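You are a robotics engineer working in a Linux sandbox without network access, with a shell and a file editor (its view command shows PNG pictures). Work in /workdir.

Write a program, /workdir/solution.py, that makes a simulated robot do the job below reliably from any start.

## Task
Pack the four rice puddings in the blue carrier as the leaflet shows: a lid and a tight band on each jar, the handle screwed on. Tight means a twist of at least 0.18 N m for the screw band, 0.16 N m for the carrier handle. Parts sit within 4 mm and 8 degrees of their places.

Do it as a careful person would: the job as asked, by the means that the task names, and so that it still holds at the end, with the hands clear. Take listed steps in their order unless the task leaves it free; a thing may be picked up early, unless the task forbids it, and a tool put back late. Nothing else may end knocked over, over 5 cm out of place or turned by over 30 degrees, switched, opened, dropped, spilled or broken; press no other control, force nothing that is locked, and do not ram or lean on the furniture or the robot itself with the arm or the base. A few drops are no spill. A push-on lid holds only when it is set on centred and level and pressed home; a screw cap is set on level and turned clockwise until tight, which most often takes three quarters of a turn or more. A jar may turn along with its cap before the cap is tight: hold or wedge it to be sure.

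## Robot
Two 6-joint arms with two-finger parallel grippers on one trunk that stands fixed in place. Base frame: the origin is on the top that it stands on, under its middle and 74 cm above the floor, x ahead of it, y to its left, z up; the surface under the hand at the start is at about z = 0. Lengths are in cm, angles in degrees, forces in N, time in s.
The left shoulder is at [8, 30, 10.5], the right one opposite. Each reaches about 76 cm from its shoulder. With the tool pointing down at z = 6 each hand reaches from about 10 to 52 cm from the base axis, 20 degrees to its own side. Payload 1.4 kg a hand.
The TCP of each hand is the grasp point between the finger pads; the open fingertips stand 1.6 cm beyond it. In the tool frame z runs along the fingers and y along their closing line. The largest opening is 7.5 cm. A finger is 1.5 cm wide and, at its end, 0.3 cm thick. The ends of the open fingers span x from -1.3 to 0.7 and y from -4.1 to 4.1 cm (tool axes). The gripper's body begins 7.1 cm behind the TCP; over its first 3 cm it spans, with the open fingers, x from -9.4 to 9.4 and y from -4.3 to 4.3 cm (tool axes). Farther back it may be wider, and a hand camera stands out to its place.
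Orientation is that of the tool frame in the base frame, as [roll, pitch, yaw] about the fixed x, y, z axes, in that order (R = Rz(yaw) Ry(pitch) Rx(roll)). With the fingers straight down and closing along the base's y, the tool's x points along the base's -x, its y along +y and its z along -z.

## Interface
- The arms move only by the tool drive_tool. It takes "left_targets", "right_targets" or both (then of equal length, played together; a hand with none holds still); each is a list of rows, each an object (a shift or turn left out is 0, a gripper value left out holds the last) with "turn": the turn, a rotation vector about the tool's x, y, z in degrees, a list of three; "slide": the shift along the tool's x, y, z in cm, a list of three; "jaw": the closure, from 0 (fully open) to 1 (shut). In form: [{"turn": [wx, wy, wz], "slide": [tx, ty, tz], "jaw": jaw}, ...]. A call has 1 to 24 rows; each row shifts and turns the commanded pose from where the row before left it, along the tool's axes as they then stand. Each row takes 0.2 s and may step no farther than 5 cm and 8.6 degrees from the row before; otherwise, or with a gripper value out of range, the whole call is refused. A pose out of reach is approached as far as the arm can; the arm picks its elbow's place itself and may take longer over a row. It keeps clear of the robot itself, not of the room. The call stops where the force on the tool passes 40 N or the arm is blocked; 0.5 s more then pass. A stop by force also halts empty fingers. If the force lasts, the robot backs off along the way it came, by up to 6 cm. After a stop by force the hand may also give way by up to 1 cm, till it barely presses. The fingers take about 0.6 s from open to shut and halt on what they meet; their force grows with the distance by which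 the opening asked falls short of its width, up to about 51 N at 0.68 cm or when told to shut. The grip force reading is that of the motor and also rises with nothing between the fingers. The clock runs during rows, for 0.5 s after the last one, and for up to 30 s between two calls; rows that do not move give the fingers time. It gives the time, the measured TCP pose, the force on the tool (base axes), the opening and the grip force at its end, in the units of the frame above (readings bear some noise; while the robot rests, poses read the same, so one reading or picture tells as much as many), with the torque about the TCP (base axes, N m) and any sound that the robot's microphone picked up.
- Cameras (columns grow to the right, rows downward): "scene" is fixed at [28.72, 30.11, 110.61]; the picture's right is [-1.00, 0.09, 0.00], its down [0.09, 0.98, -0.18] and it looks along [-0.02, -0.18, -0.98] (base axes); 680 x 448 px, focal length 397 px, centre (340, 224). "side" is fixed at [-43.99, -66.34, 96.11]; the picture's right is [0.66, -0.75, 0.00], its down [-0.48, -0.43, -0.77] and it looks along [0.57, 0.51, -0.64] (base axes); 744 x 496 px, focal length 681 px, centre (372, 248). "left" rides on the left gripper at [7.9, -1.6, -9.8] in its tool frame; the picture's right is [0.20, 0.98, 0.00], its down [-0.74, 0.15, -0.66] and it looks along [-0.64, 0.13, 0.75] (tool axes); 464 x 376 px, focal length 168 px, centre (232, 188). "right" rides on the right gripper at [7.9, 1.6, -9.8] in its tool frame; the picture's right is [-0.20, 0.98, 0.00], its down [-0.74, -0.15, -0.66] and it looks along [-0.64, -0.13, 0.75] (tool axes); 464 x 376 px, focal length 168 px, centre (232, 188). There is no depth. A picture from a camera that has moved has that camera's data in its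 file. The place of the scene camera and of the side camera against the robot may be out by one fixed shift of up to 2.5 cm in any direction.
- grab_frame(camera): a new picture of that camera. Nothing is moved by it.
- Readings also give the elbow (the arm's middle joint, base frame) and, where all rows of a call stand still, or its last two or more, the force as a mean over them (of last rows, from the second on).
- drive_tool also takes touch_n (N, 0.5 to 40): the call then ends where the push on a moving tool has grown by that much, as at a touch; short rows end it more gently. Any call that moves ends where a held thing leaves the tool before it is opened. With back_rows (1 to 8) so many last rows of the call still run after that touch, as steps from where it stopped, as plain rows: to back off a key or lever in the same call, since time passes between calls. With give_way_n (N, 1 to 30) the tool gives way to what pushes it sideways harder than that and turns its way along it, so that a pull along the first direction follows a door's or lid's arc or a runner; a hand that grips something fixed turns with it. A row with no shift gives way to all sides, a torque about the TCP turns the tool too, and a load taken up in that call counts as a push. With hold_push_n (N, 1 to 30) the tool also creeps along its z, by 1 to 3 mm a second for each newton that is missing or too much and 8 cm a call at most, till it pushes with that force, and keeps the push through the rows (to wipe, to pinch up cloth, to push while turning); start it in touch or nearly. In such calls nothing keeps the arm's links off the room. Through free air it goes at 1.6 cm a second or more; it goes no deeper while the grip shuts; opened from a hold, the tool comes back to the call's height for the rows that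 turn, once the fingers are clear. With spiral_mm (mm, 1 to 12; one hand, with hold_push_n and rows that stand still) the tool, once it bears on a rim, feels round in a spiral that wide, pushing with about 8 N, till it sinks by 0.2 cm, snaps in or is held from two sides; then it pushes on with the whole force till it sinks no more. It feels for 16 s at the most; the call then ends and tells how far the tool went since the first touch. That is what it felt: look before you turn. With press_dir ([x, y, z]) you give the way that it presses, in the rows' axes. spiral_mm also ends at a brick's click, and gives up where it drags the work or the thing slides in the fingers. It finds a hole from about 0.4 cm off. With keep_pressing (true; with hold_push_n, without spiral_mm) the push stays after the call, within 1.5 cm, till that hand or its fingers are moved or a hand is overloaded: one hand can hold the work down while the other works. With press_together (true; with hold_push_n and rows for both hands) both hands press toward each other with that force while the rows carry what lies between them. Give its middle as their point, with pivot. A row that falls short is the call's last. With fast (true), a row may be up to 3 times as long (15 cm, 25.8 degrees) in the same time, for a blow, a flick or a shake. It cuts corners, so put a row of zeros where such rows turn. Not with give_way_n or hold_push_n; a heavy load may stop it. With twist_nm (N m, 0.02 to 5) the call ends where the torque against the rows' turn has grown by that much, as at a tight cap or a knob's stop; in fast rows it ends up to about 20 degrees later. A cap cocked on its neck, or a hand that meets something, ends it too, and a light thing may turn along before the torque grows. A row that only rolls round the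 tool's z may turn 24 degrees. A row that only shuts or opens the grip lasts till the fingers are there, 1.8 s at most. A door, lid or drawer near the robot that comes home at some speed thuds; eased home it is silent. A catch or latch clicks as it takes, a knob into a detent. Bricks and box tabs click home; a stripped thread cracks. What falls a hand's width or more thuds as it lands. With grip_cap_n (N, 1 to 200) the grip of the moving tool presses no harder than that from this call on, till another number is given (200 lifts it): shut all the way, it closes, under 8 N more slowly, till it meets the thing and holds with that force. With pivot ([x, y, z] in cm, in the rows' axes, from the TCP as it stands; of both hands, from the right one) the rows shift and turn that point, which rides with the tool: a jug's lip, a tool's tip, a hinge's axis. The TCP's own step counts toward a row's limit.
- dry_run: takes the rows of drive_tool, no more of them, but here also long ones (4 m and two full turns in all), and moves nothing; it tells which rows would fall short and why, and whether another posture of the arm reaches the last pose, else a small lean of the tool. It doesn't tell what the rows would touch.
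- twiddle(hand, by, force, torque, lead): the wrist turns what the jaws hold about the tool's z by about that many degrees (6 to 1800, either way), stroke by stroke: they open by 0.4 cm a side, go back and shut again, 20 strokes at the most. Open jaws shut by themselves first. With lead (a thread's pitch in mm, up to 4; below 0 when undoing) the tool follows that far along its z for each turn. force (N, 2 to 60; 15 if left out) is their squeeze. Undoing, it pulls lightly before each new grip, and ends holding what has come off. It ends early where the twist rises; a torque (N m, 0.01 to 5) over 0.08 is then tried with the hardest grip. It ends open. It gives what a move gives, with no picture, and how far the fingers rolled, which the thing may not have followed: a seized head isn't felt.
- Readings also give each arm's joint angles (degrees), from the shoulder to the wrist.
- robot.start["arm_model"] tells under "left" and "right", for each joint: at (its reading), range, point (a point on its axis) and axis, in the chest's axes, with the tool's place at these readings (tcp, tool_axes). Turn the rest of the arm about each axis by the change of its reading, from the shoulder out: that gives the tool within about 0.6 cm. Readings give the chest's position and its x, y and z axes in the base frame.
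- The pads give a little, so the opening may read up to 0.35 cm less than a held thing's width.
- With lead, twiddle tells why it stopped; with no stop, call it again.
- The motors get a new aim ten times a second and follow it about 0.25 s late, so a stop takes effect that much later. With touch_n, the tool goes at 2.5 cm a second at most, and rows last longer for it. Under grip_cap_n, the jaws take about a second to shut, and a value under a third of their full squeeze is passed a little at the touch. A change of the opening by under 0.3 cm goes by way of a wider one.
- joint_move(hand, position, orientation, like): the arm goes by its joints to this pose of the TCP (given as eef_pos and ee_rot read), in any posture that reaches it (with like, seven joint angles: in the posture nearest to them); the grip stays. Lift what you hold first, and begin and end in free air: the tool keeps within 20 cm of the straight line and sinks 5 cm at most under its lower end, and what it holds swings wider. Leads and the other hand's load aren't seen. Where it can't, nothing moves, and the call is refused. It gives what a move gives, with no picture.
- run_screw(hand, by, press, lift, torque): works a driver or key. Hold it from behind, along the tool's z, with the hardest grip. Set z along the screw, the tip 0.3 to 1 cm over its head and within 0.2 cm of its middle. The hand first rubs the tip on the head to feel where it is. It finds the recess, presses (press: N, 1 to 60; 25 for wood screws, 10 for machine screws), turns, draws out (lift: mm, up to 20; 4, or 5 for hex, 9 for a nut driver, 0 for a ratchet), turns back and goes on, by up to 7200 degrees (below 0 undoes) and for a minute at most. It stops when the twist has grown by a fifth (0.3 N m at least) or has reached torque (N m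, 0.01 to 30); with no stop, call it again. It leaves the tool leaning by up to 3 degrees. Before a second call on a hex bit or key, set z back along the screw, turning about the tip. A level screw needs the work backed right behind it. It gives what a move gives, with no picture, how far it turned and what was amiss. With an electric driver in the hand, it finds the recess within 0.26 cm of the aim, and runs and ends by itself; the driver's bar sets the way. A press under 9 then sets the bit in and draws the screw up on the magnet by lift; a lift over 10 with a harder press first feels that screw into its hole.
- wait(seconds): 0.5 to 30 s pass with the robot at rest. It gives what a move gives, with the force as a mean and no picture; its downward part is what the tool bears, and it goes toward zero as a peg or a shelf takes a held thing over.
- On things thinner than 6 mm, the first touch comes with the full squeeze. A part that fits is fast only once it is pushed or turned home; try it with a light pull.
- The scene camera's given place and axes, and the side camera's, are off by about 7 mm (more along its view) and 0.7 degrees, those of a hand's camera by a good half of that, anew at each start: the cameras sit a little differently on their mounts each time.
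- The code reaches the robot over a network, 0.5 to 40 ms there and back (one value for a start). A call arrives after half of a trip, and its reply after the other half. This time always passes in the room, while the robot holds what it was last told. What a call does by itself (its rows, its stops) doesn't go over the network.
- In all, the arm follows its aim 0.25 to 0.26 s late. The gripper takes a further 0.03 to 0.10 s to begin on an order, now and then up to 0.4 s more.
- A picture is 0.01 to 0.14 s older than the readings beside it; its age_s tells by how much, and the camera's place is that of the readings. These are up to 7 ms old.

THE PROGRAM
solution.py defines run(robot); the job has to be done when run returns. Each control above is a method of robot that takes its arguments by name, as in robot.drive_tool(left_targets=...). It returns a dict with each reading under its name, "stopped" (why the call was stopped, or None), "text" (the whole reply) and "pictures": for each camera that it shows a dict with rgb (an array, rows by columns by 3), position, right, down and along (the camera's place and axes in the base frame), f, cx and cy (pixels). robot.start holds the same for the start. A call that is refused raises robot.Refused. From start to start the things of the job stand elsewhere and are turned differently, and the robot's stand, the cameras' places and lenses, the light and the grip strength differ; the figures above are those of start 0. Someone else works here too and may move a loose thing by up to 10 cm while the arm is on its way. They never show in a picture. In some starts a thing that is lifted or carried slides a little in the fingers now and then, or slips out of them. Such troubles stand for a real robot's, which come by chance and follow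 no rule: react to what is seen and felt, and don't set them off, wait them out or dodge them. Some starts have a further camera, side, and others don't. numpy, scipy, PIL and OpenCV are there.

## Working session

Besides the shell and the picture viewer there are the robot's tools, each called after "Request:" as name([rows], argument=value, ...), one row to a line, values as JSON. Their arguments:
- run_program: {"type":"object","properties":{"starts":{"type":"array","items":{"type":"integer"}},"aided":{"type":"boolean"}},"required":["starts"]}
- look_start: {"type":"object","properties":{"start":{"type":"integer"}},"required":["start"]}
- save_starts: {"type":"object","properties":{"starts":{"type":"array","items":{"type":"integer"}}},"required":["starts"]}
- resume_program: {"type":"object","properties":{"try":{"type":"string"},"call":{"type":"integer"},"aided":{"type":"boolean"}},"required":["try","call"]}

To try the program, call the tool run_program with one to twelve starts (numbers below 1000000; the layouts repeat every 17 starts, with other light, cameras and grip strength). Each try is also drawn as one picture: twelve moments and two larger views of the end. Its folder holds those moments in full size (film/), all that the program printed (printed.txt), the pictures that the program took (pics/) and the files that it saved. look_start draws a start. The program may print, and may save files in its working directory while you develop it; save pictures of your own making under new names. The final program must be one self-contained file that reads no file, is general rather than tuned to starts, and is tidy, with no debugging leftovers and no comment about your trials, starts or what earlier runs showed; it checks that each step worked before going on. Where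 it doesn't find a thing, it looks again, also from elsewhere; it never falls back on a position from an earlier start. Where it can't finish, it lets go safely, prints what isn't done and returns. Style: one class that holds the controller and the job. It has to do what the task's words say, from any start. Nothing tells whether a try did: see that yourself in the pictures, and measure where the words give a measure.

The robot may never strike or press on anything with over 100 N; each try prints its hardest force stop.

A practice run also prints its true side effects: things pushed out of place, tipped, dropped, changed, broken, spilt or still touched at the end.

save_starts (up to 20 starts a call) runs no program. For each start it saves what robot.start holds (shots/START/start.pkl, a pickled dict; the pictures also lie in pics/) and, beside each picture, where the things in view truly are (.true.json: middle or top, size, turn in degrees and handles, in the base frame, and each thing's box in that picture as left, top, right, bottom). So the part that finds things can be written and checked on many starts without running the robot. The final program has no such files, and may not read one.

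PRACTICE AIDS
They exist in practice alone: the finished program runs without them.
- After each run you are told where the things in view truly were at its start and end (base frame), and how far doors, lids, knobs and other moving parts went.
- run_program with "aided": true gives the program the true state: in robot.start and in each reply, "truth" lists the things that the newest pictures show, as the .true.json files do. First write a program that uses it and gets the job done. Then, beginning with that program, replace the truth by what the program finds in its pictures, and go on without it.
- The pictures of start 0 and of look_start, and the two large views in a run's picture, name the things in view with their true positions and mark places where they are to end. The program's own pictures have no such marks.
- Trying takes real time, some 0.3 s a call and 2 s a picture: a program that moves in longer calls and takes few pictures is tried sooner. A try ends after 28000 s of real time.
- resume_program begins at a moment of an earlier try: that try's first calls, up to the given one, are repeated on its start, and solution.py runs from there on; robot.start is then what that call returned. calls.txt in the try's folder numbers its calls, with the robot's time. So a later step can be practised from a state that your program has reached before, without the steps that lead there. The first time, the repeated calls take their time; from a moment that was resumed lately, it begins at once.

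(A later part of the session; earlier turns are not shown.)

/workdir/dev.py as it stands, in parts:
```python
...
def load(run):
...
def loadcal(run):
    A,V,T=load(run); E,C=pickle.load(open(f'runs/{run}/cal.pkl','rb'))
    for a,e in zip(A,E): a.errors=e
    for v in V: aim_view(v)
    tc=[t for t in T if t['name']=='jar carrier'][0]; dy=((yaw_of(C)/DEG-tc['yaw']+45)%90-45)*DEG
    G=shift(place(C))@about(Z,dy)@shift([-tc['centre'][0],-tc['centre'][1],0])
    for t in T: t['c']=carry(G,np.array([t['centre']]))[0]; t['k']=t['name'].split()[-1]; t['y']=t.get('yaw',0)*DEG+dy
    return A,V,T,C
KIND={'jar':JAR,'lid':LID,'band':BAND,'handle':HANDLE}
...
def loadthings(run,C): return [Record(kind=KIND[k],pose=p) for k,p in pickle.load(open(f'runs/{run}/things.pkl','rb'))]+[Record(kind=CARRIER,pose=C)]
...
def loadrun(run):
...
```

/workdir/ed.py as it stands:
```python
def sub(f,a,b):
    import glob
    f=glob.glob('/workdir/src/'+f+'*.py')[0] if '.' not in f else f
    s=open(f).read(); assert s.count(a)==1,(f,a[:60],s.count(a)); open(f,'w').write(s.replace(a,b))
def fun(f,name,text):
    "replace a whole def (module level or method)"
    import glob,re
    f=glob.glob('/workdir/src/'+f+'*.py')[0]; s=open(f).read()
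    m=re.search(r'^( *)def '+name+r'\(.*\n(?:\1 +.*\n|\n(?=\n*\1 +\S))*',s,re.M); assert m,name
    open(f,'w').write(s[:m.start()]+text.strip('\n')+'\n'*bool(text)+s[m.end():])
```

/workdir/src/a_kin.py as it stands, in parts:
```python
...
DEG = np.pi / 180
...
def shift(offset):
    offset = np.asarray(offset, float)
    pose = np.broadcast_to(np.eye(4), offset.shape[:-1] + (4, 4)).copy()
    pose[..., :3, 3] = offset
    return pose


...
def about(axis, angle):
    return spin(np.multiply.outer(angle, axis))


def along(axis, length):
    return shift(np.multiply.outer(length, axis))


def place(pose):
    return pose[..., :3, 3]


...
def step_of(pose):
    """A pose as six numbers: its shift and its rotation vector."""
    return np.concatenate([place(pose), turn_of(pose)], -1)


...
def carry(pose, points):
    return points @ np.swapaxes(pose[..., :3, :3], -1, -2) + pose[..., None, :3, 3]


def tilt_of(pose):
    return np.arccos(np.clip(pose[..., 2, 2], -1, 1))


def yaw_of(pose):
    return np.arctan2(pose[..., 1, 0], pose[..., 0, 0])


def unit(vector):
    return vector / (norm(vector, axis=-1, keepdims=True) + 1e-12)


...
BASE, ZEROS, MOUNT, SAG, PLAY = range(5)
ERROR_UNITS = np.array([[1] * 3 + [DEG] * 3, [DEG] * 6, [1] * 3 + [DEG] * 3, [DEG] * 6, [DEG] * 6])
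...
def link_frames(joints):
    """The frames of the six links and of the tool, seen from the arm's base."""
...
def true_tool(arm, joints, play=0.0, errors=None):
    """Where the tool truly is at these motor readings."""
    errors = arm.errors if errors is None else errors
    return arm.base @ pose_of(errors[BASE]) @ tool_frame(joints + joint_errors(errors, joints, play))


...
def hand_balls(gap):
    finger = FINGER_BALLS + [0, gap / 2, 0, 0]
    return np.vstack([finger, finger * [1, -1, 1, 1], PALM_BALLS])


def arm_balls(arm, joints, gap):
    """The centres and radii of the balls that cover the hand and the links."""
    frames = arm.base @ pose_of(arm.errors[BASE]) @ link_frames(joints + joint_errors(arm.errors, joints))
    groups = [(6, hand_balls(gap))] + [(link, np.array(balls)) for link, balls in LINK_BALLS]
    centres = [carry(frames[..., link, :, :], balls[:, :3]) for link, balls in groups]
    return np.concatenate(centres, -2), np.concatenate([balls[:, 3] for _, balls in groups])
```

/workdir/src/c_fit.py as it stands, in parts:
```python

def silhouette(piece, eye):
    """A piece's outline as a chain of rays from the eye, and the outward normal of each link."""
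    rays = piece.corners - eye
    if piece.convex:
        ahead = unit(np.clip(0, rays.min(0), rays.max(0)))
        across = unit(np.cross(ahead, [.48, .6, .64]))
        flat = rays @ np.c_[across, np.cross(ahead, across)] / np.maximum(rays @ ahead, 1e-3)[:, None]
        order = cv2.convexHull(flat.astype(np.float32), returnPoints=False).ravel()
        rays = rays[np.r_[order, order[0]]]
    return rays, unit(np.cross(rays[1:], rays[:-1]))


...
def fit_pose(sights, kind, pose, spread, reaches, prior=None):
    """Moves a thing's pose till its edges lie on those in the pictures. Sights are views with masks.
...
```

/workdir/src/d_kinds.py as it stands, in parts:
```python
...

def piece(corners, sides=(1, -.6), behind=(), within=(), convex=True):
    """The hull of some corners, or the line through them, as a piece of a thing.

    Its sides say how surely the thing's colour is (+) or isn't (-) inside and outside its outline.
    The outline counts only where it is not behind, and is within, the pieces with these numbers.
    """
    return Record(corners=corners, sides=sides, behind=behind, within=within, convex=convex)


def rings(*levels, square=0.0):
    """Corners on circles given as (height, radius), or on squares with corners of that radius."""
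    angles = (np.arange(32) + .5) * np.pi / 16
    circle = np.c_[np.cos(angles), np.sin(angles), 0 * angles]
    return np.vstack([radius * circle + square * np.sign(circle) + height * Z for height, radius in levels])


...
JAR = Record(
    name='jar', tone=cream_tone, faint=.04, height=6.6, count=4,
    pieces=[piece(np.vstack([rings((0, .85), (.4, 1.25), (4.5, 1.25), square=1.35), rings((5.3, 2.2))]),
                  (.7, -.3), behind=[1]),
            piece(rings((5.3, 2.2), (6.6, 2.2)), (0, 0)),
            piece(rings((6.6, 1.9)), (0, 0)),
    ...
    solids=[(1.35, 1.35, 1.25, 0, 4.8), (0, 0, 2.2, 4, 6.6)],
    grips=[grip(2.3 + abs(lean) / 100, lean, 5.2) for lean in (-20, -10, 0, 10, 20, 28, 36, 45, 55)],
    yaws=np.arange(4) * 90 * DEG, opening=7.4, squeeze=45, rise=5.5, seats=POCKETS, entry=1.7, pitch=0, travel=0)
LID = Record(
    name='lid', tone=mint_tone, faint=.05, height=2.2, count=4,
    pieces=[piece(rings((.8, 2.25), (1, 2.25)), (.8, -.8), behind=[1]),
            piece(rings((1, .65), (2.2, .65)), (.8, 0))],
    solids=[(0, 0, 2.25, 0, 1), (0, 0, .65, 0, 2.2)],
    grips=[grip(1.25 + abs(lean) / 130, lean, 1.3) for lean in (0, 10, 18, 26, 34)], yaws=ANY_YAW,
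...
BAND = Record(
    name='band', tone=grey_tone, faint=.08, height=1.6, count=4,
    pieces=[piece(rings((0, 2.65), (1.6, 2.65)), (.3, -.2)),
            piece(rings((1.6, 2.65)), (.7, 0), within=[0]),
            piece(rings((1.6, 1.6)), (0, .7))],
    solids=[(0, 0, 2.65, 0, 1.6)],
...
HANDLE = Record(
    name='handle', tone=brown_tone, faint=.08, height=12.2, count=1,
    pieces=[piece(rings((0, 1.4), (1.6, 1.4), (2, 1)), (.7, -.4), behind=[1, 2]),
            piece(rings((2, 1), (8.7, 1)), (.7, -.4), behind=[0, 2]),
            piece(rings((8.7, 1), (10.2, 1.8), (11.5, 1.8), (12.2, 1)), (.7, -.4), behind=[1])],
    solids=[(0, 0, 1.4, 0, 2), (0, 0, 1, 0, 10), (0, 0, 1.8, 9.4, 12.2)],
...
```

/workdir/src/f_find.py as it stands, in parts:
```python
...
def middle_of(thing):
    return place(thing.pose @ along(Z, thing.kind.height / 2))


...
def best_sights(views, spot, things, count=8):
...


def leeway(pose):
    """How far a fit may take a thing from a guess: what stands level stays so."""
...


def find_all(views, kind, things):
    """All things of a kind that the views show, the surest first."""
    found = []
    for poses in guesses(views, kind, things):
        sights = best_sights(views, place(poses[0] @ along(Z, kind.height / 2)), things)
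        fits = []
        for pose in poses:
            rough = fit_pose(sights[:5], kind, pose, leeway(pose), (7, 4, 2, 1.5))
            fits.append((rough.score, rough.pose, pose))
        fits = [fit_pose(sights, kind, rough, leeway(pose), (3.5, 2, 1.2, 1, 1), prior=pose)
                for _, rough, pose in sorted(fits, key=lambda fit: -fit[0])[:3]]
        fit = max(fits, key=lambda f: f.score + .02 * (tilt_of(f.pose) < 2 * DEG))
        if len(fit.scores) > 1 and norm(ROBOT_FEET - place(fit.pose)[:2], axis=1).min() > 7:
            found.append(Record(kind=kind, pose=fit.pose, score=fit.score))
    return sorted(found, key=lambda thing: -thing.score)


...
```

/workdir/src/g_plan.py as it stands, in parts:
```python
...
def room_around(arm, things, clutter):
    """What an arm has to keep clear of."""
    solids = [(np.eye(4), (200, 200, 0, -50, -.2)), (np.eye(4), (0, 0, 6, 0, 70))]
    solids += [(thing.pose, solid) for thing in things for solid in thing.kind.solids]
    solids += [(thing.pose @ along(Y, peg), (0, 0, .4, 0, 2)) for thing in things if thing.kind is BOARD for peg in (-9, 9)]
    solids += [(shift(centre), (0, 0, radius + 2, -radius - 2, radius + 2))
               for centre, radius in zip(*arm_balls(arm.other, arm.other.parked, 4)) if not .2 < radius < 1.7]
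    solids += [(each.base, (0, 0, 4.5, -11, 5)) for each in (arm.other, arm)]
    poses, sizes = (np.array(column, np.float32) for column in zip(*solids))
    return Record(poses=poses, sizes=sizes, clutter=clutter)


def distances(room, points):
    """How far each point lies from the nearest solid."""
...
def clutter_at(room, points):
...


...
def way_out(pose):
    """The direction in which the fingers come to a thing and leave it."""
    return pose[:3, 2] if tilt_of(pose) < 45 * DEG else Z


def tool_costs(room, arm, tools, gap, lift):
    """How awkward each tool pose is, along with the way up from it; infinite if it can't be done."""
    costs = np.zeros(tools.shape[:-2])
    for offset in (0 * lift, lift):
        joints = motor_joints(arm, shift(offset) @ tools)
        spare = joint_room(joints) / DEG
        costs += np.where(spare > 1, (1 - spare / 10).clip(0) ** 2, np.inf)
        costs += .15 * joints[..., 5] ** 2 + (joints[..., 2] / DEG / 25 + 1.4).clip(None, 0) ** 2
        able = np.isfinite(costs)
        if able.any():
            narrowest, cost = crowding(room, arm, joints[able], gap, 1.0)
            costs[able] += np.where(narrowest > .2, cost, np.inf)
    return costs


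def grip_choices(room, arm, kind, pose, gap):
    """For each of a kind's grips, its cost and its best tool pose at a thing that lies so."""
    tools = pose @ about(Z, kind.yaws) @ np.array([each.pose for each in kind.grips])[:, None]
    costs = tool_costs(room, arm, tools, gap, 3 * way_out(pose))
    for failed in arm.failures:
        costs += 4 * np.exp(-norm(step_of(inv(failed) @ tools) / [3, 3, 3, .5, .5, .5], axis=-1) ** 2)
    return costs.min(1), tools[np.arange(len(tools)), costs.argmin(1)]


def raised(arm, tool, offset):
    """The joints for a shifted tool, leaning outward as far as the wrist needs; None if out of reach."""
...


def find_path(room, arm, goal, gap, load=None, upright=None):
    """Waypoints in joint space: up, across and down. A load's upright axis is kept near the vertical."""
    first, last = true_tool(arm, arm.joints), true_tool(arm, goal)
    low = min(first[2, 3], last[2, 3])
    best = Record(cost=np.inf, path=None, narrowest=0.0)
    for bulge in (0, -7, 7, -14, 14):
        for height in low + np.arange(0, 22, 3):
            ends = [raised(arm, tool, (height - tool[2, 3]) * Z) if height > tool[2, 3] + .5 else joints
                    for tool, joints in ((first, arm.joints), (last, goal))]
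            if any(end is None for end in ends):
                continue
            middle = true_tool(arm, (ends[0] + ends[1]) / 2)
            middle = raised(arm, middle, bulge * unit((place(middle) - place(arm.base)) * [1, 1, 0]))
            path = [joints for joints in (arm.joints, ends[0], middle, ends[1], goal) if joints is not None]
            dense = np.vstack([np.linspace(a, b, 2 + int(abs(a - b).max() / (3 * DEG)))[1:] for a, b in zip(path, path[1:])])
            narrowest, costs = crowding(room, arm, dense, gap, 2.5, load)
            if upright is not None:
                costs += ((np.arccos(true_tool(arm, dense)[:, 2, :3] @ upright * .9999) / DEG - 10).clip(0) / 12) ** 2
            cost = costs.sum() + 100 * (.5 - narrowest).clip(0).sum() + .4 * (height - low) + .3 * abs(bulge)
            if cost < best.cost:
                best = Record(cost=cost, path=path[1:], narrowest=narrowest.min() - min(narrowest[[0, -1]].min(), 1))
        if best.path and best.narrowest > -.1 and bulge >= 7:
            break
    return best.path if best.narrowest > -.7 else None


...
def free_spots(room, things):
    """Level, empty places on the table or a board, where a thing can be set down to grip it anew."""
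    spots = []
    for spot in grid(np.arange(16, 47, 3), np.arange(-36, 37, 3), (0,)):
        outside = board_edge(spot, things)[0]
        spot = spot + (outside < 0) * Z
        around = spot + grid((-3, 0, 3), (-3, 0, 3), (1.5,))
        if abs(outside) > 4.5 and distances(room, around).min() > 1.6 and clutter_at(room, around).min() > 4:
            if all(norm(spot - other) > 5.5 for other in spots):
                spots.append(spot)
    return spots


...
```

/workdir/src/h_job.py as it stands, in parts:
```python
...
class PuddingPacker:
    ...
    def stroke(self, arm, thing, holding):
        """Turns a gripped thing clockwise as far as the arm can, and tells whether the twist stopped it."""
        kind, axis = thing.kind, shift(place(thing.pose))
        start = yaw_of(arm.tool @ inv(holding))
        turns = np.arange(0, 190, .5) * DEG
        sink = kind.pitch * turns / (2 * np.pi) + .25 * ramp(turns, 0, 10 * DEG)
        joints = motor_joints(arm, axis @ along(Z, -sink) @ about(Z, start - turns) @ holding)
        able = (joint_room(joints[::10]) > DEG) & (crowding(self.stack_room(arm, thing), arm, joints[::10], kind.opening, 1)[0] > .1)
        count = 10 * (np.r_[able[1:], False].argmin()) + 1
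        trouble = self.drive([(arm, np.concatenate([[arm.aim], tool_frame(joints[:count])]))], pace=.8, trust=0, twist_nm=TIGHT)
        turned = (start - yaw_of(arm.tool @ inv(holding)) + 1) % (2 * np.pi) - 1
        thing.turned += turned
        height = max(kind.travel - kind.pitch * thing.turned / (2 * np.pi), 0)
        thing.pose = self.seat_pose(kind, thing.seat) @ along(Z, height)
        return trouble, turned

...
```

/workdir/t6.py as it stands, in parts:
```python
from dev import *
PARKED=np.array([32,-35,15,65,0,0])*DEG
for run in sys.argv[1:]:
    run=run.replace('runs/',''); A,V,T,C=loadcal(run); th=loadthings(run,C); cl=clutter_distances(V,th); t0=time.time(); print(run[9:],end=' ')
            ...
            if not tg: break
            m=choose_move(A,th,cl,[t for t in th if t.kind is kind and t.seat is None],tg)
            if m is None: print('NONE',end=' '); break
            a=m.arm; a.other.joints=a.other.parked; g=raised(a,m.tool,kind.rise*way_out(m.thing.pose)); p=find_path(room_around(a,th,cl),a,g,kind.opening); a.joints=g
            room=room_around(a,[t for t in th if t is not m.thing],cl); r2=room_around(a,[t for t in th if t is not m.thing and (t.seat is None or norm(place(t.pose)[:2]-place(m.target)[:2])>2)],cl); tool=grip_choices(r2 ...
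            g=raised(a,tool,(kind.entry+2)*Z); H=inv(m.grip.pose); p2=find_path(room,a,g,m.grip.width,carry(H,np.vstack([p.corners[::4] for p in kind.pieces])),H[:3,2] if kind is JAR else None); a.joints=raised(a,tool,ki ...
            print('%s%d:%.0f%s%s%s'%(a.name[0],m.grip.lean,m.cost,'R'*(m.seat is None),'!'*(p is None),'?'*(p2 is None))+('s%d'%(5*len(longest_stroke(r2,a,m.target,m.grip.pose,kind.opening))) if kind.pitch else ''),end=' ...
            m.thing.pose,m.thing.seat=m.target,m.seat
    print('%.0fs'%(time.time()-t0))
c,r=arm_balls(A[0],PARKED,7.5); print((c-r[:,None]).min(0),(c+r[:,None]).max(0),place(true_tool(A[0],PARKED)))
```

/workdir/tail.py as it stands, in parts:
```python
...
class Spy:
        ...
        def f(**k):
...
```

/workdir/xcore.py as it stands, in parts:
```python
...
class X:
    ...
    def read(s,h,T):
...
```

View /workdir/v/a.png

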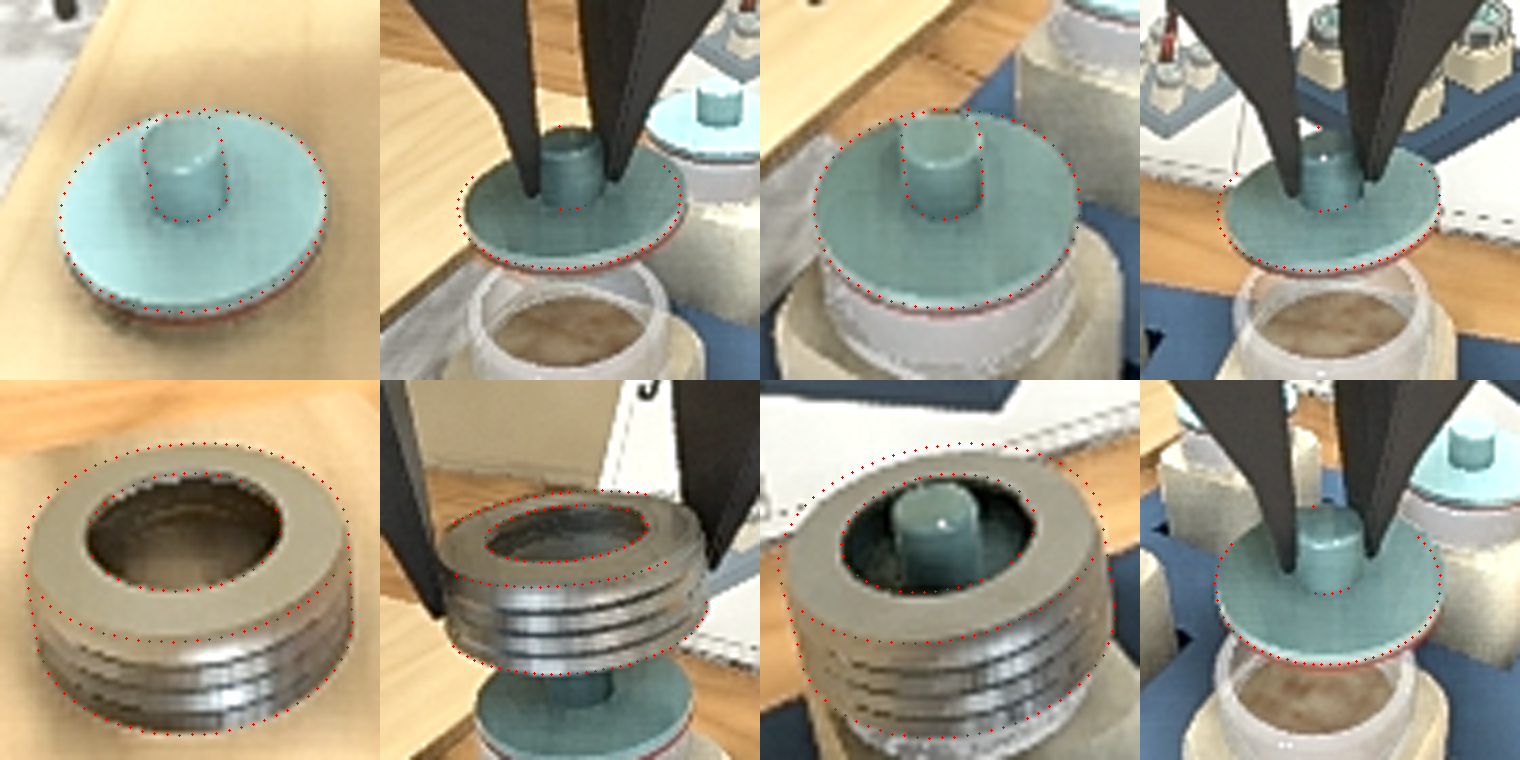

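```bash
cd /workdir && cat > t14.py <<'E'
from dev import *
import copy
name=sys.argv[1]; K=KIND[name]; D=[]
for s in (1,2,4,6,9,10) if name=='handle' else (2,9,10):
    A,V,T,C=loadcal(f'009_start{s}'); th=loadthings(f'009_start{s}',C)
    for t in T:
        if t['k']==name and t['tilt']==0:
            j=min([x for x in th if x.kind is K],key=lambda x:norm(middle_of(x)-t['c']))
            D.append((best_sights(V,middle_of(j),th,6 if name=='handle' else 3),shift([*place(j.pose)[:2],t['c'][2]-K.height/2]),'s'))
for run in('011_start10','011_start9'):
    A,V=loadrun(run)
    for v in V:
        if v.by in('pick','bring','screw'):
            j=min([t for t in v.things],key=lambda t:norm(middle_of(t)-place(v.tool)))
            if j.kind is K:
                t=min([t for t in v.truth if t['name'].endswith(name)],key=lambda t:norm(np.array(t['centre'])-place(v.tool)))
                D.append(([(v,v.open)],shift([*place(j.pose)[:2],t['centre'][2]-K.height/2]),'p'))
def mk(x):
    k=copy.copy(K)
    if K is LID: k.pieces=[piece(rings((x[0],x[1]),(x[2],x[3])),(.8,-.8),behind=[1]),piece(rings((x[2],x[4]),(x[5]-.12,x[4]),(x[5],x[4]-.12)),(.8,0))]
    if K is BAND: k.pieces=[piece(rings((0,x[0]),(x[1],x[2]),(1.6,x[3])),(.3,-.2)),piece(rings((1.6,x[3])),(.7,0),within=[0]),piece(rings((1.6,x[4])),(0,.7))]
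    if K is HANDLE: k.pieces=[piece(rings((0,x[0]),(x[1],x[0]),(x[2],x[3])),(.7,-.4),behind=[1,2]),piece(rings((x[2],x[3]),(x[4],x[3])),(.7,-.4),behind=[0,2]),piece(rings((x[4],x[3]),(x[5],x[8]),(x[6],x[8]),(12.2,x[7])),(.7,-.4),behind=[1])]
    return k
x,sd={'lid':([.8,2.25,1,2.2,.65,2.2],[.1,.04,.08,.08,.04,.05]),'band':([2.65,1.45,2.65,2.5,1.6],[.06,.1,.04,.06,.05]),'handle':([1.4,1.6,2,1,8.7,10.2,11.5,1,1.8],[.05,.2,.2,.05,.3,.2,.2,.15,.04])}[name]; x=np.array(x); sd=np.array(sd)
k=mk(x); D=[(s,fit_pose(s,k,P,(.3,.3,.02,.01,.01,.01),(5,2.5,1.5,1)).pose,g) for s,P,g in D]
def ev(k): return np.mean([fit_pose(s,k,P,(.3,.3,.08,.2,.2,.1),(2,1.2,1)).score for s,P,g in D])
def err(k):
    for G in 'sp':
        E=[]
        for s,P,g in D:
            if g==G:
                P=P@about(Z,np.arctan2(*(place(s[0][0].eye)-place(P))[1::-1])); E.append(step_of(inv(P)@fit_pose(s[:1],k,P,(.5,.5,.3,6,6,1),(3,2,1.2,1,1)).pose)/ERROR_UNITS[0])
        if E: print(' ',G,len(E),np.mean(E,0)[:5],np.std(E,0)[:5])
print(name,ev(K)); err(K); rng=np.random.default_rng(0)
for it in range(9):
    Xs=x+sd*rng.normal(size=(24,len(x))); sc=np.array([ev(mk(y)) for y in Xs]); x=Xs[np.argsort(-sc)[:6]].mean(0); sd*=.88
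print(x,ev(mk(x))); err(mk(x))
E
(python t14.py lid > /tmp/a.txt; python t14.py handle >> /tmp/a.txt) & cd /workdir; python t14.py band > /tmp/b.txt; wait; cat /tmp/a.txt /tmp/b.txt
```

```text
lid 0.7019709869080567
  s 12 [ 0.   -0.01 -0.    0.01 -0.1 ] [0.05 0.05 0.01 0.46 0.34]
  p 27 [ 0.02  0.01 -0.02 -0.03 -0.38] [0.04 0.02 0.04 0.36 0.96]
[0.95 2.28 0.96 2.02 0.7  2.2 ] 0.7201768544742514
  s 12 [ 0.01 -0.02 -0.    0.1   0.12] [0.04 0.05 0.01 0.29 0.57]
  p 27 [ 0.01  0.   -0.02 -0.07  0.17] [0.05 0.03 0.04 0.35 1.12]
handle 0.7993673756701197
  s 6 [ 0.    0.02 -0.04  0.05 -0.04] [0.04 0.02 0.05 0.16 0.26]
[ 1.36  1.59  2.06  0.94  8.95 10.1  11.42  1.06  1.78] 0.8314770690961203
  s 6 [ 0.05  0.03 -0.02  0.03 -0.28] [0.04 0.02 0.02 0.18 0.35]
band 0.7872607016511051
  s 12 [ 0.02 -0.   -0.    0.12 -0.51] [0.04 0.03 0.02 0.24 0.39]
  p 5 [ 0.04  0.    0.03  0.16 -1.24] [0.04 0.03 0.02 0.28 0.8 ]
[2.72 1.45 2.6  2.57 1.62] 0.8249057009060612
  s 12 [-0.01 -0.01  0.01 -0.1  -0.09] [0.04 0.04 0.01 0.27 0.55]
  p 5 [-0.07 -0.    0.    0.19  0.07] [0.03 0.02 0.05 0.29 0.3 ]
```

```bash
cd /workdir && python - <<'E'
from ed import *
# shapes
sub('d','''[piece(rings((.8, 2.25), (1, 2.25)), (.8, -.8), behind=[1]),
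            piece(rings((1, .65), (2.2, .65)), (.8, 0))],''','''[piece(rings((.9, 2.27), (1, 2.1)), (.8, -.8), behind=[1]),
            piece(rings((1, .68), (2.1, .68), (2.2, .56)), (.8, 0))],''')
sub('d','''[piece(rings((0, 2.65), (1.6, 2.65)), (.3, -.2)),
            piece(rings((1.6, 2.65)), (.7, 0), within=[0]),
            piece(rings((1.6, 1.6)), (0, .7))],''','''[piece(rings((0, 2.69), (1.45, 2.62), (1.6, 2.55)), (.3, -.2)),
            piece(rings((1.6, 2.55)), (.7, 0), within=[0]),
            piece(rings((1.6, 1.62)), (0, .7))],''')
sub('d','''[piece(rings((0, 1.4), (1.6, 1.4), (2, 1)), (.7, -.4), behind=[1, 2]),
            piece(rings((2, 1), (8.7, 1)), (.7, -.4), behind=[0, 2]),
            piece(rings((8.7, 1), (10.2, 1.8), (11.5, 1.8), (12.2, 1)), (.7, -.4), behind=[1])],''','''[piece(rings((0, 1.38), (1.6, 1.38), (2.05, .95)), (.7, -.4), behind=[1, 2]),
            piece(rings((2.05, .95), (8.9, .95)), (.7, -.4), behind=[0, 2]),
            piece(rings((8.9, .95), (10.1, 1.78), (11.45, 1.78), (12.2, 1.05)), (.7, -.4), behind=[1])],''')
sub('d',"(-20, -10, 0, 10, 20, 28, 36, 45, 55)","(-50, -45, -40, -30, -20, -10, 0, 10, 20, 28, 36, 45, 55)")
sub('d','''def piece(corners, sides=(1, -.6), behind=(), within=(), convex=True):
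    """The hull of some corners, or the line through them, as a piece of a thing.''','''def piece(corners, sides, behind=(), within=()):
    """The hull of some corners as a piece of a thing.''')
sub('d',", within=within, convex=convex)",", within=within)")
fun('c','silhouette','''
def silhouette(piece, eye):
    """A piece's outline as a loop of rays from the eye, and the outward normal of each link."""
    rays = piece.corners - eye
    ahead = unit(np.clip(0, rays.min(0), rays.max(0)))
    across = unit(np.cross(ahead, [.48, .6, .64]))
    flat = rays @ np.c_[across, np.cross(ahead, across)] / np.maximum(rays @ ahead, 1e-3)[:, None]
    order = cv2.convexHull(flat.astype(np.float32), returnPoints=False).ravel()
    rays = rays[np.r_[order, order[0]]]
    return rays, unit(np.cross(rays[1:], rays[:-1]))
''')
# detection
sub('f','''        fit = max(fits, key=lambda f: f.score + .02 * (tilt_of(f.pose) < 2 * DEG))
''','''        fit = max(fits, key=lambda f: f.score + .05 * (tilt_of(f.pose) < .4 * DEG))
        if kind is JAR and fit.score > .5:
            fit = refit(sights, kind, fit.pose, leeway(fit.pose))
''')
sub('f','''def find_all(''','''def refit(sights, kind, pose, spread):
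    """Fits a thing whose pose is roughly known. A jar's turn shows only faintly, so several are tried."""
    turns = np.array([0, -15, 15, -30, 30, 45] if kind is JAR and spread[5] > 5 else [0]) * DEG
    return max((fit_pose(sights, kind, turned, spread, (5, 3, 2, 1.2, 1, 1)) for turned in pose @ about(Z, turns)),
               key=lambda fit: fit.score)


def find_all(''')
# planner
sub('g','''    solids += [(each.base, (0, 0, 4.5, -11, 5)) for each in (arm.other, arm)]
''','''    solids += [(arm.other.base, (0, 0, 4.5, -11, 5))]
    solids += [(each.base, (3.6, 10, 0, -11, -10)) for each in (arm, arm.other)]
''')
fun('g','crowding','''
def own_gap(joints, gap):
    """How near the hand comes to its own arm's pedestal and upper link."""
    frames, balls = link_frames(joints), hand_balls(gap)
    centres = carry(frames[..., 6, :, :], balls[:, :3])
    upper = carry(inv(frames[..., 1, :, :]), centres)
    nearest = np.minimum(np.hypot(norm(centres[..., :2], axis=-1), (centres[..., 2] - 1.5).clip(0)) - 4.4,
                         np.hypot(norm(upper[..., :2], axis=-1), upper[..., 2].clip(None, 0)) - 2.7)
    return (nearest - balls[:, 3]).min(-1)


def crowding(room, arm, joints, gap, margin, load=None):
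    """For a list of postures: the narrowest gap, and a cost for all that is nearer than the margin."""
    centres, radii = arm_balls(arm, joints, gap)
    centres, radii = centres[:, :-3], (radii + .7 * (radii > 1))[:-3]
    if load is not None:
        centres, radii = np.hstack([centres, carry(true_tool(arm, joints), load)]), np.r_[radii, 0 * load[:, 0]]
    own = np.minimum(own_gap(joints, gap) - .5, own_gap(joints + arm.errors[ZEROS], gap))
    worst = np.sort(distances(room, centres) - radii, axis=1)[:, :12]
    soft = ((1 + radii - clutter_at(room, centres)).max(1).clip(0) / 2) ** 2 + (1.7 - own / 1.5).clip(0) ** 2
    return np.minimum(worst[:, 0], own), ((1 - worst / margin).clip(0) ** 2).sum(1) + soft
''')
sub('g',"(joints[..., 2] / DEG / 25 + 1.4).clip(None, 0) ** 2","(joints[..., 2] / DEG / 30 + .5).clip(None, 0) ** 2")
sub('g',"costs = tool_costs(room, arm, tools, gap, 3 * way_out(pose))","costs = tool_costs(room, arm, tools, gap, 2 * way_out(pose))")
sub('g','''"""The direction in which the fingers come to a thing and leave it."""''','''"""The direction in which a thing that lies so is lifted."""''')
sub('g','''def find_path(''','''def hover_over(arm, tool, pose, rise):
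    """The joints for a hand that is about to grip a thing: above it, and drawn back along the fingers."""
    up = way_out(pose)
    back = up - tool[:3, 2]
    return raised(arm, tool, rise * back / max(back @ up, 1))


def find_path(''')
fun('g','find_path','''
def find_paths(room, arm, goal, gap, load=None, upright=None):
    """Ways to a posture, the best first: up, across and down. A load's upright axis is kept near the vertical."""
    first, last = true_tool(arm, arm.joints), true_tool(arm, goal)
    low, found = min(first[2, 3], last[2, 3]), []
    for bulge in (0, -7, 7, -14, 14):
        for height in low + np.arange(0, 22, 3):
            ends = [raised(arm, tool, (height - tool[2, 3]) * Z) if height > tool[2, 3] + .5 else joints
                    for tool, joints in ((first, arm.joints), (last, goal))]
            if any(end is None for end in ends):
                continue
            middle = true_tool(arm, (ends[0] + ends[1]) / 2)
            middle = raised(arm, middle, bulge * unit((place(middle) - place(arm.base)) * [1, 1, 0]))
            path = [joints for joints in (arm.joints, ends[0], middle, ends[1], goal) if joints is not None]
            dense = np.vstack([np.linspace(a, b, 2 + int(abs(a - b).max() / (3 * DEG))) for a, b in zip(path, path[1:])])
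            narrowest, costs = crowding(room, arm, dense, gap, 2.5, load)
            if upright is not None:
                costs += ((np.arccos(true_tool(arm, dense)[:, 2, :3] @ upright * .9999) / DEG - 10).clip(0) / 12) ** 2
            if narrowest.min() > min(narrowest[0], narrowest[-1], 1) - .7:
                cost = costs.sum() + 100 * (.5 - narrowest).clip(0).sum() + .4 * (height - low) + .3 * abs(bulge)
                found.append((cost, path[1:]))
        if found and bulge >= 7:
            break
    return [path for _, path in sorted(found, key=lambda way: way[0])]
''')
sub('g','np.arange(-36, 37, 3)','np.arange(-45, 46, 3)')
fun('g','choose_move','''
def set_downs(arm, kind, spot):
    """Costs and poses for setting a thing down at a spot. A jar may be left aslant: it rights itself."""
    away = spot - place(arm.base)
    pose = shift(spot) @ about(Z, np.arctan2(away[1], away[0]))
    return [(tilt / 5, pose @ along(Z, 2.2 * np.sin(tilt * DEG)) @ about(Y, -tilt * DEG))
            for tilt in ((0, 8, 16) if kind is JAR else (0,))]


def stacked_at(things, pose):
    return [thing for thing in things if thing.seat is not None and norm((place(thing.pose) - place(pose))[:2]) < 2]


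def without(things, *left_out):
    return [thing for thing in things if not any(thing is each for each in left_out)]


def choose_move(arms, things, clutter, movers, targets):
    """The best move of one of the movers to one of the targets, or to a spot from where it can go on."""
    kind = movers[0].kind
    extra = np.array([each.cost for each in kind.grips])

    def choices(arm, pose, mover=None):
        room = room_around(arm, without(things, mover, *stacked_at(things, pose)), clutter)
        return grip_choices(room, arm, kind, pose, kind.opening)

    def cheapest(picks, places):
        moves = [Record(cost=cost, arm=arm, thing=thing, grip=each, tool=tool, seat=seat, target=pose)
                 for arm, thing, (pick_costs, tools) in picks for hand, seat, pose, place_costs in places if hand is arm
                 for cost, each, tool in zip(pick_costs + place_costs + extra, kind.grips, tools)]
        return min(moves, key=lambda move: move.cost)

    def nearness(arm, pose):
        """Jars go to the far pockets first, so that they needn't be carried over each other."""
        return .12 * max(0, 48 - norm(place(pose) - place(arm.base))) * (kind is JAR)

    picks = [(arm, thing, choices(arm, thing.pose, thing)) for arm in arms for thing in movers]
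    seats = [(arm, seat, pose, choices(arm, pose)[0] + nearness(arm, pose)) for arm in arms for seat, pose in targets.items()]
    move = cheapest(picks, seats)
    able = [arm for arm in arms if any(hand is arm and (costs + extra).min() + 6 < move.cost for hand, _, (costs, _) in picks)]
    stops = []
    for arm in able:
        for spot in free_spots(room_around(arm, things, clutter), things):
            poses = set_downs(arm, kind, spot)
            if norm(spot - place(arm.base)) < 55:
                onward = cheapest([(hand, None, choices(hand, poses[0][1])) for hand in arms], seats).cost
                stops += [(arm, None, pose, choices(arm, pose)[0] + cost + onward + 4) for cost, pose in poses if onward < 9]
    move = cheapest(picks, seats + stops)
    return move if move.cost < 40 else None
''')
s=open('t6.py').read()
s=s.replace("PARKED=np.array([32,-35,15,65,0,0])*DEG\n","").replace("raised(a,m.tool,kind.rise*way_out(m.thing.pose))","hover_over(a,m.tool,m.thing.pose,kind.rise)").replace("find_path(","find_paths(").replace("(p is None)","(not p)").replace("(p2 is None)","(not p2)").replace("m.thing.pose,m.thing.seat=m.target,m.seat","m.thing.pose,m.thing.seat=shift(place(m.target)//[.01,.01,1]*[.01,.01,1] if m.seat is None else place(m.target))@about(Z,yaw_of(m.target)),m.seat").replace("'R'*(m.seat is None)","('R%s t%.0f'%(place(m.target)[:2],tilt_of(m.target)/DEG))*(m.seat is None)")
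open('t6.py','w').write(s[:s.index("c,r=arm_balls")])
E
python t6.py runs/009_start{0,1,2,3,4,5} > /tmp/a.txt 2>&1 & cd /workdir; python t6.py runs/009_start{6,7,8,9,10,11} > /tmp/b.txt 2>&1; wait; cat /tmp/a.txt /tmp/b.txt
```

```text
0 |l20:2 l20:2 l20:3 l20:3 |r18:0 r26:0 l18:0 l26:1 |r26:0s185 r26:0s165 l26:1s185 l34:1s170 |r72:6s55 5s
1 |l28:1 l20:1 l36:2 l20:4 |l18:0 r18:0 l18:0 r34:1 |r18:0s185 r34:1s150 r34:1s140 r34:2s85 |l24:0s150 5s
2 |l20:1 l20:1 r36:1 l20:2 |l18:0 r26:0 r34:1 l34:2 |r26:0s165 l26:0s170 r34:2s95 r26:5R[ 34. -12.] t0s185 l26:0s185 |l32:0s160 6s
3 |r28:0 l20:1 l20:1 l20:1 |r18:0 r18:0 r26:0 r34:1 |r18:0s185 r18:0s185 r26:0s170 r34:1s145 |r65:3s155 5s
4 |l20:1 l20:2 l10:2 l20:3 |l18:0 r34:1 r34:4 r18:4R[28. -9.] t0 l18:0 |l18:0s185 l26:0s145 r26:1s65 l34:1s180 |l24:0s170 6s
5 |l20:1 l20:1 l20:2 l-40:11 |l18:0 l18:0 l34:1 r34:1 |l26:1s155 l26:1s185 r34:1s110 l34:1s165 |l24:0s160 5s
6 |l28:0 r28:1 l20:1 l28:2 |l18:0 r18:0 r18:0 r34:1 |r26:0s185 r18:0s185 r26:0s185 r26:1s160 |r24:0s160 5s
7 |l20:1 l20:2 l20:2 l20:4 |l18:0 r34:1 l34:2 r18:4R[25. -9.] t0 l18:0 |l26:0s185 l26:0s185 l26:1s180 r34:1s115 |l32:1s175 6s
8 |l20:3 l20:3 l20:3 NONE |r18:0 r26:0 l26:0 l18:0 |r18:0s125 r26:1s165 r34:1s110 r34:1s125 |r80:8s0 5s
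9 |l20:1 l20:1 l20:1 l20:3 |r18:0 l18:0 r26:0 r26:0 |r26:0s185 r26:0s150 r26:1s150 l34:1s170 |r32:1s130 4s
10 |r28:0 l20:1 l20:1 l20:2 |r18:0 r26:0 r26:0 l34:1 |r26:0s180 l26:1s185 r26:1s140 r34:1s115 |r32:0s125 5s
11 |r20:1 l20:1 l20:1 l10:2 |l18:0 r18:0 r18:0 r34:0 |r18:0s185 r18:0s185 r26:0s180 l34:2s180 |r72:11s55 7s
```

```bash
cd /workdir && wc -l src/*.py tail.py && cat mk.sh ed.py
```

```text
  185 src/a_kin.py
   54 src/b_view.py
  100 src/c_fit.py
  107 src/d_kinds.py
  111 src/e_cal.py
  170 src/f_find.py
  200 src/g_plan.py
  428 src/h_job.py
   85 tail.py
 1440 total
#!/bin/bash
cd /workdir; if [ "$1" = final ]; then cat src/*.py > solution.py; else cat src/*.py tail.py > solution.py; fi; python -m py_compile solution.py
def sub(f,a,b):
    import glob
    f=glob.glob('/workdir/src/'+f+'*.py')[0] if '.' not in f else f
    s=open(f).read(); assert s.count(a)==1,(f,a[:60],s.count(a)); open(f,'w').write(s.replace(a,b))
def fun(f,name,text):
    "replace a whole def (module level or method)"
    import glob,re
    f=glob.glob('/workdir/src/'+f+'*.py')[0]; s=open(f).read()
    m=re.search(r'^( *)def '+name+r'\(.*\n(?:\1 +.*\n|\n(?=\n*\1 +\S))*',s,re.M); assert m,name
    open(f,'w').write(s[:m.start()]+text.strip('\n')+'\n'*bool(text)+s[m.end():])
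```

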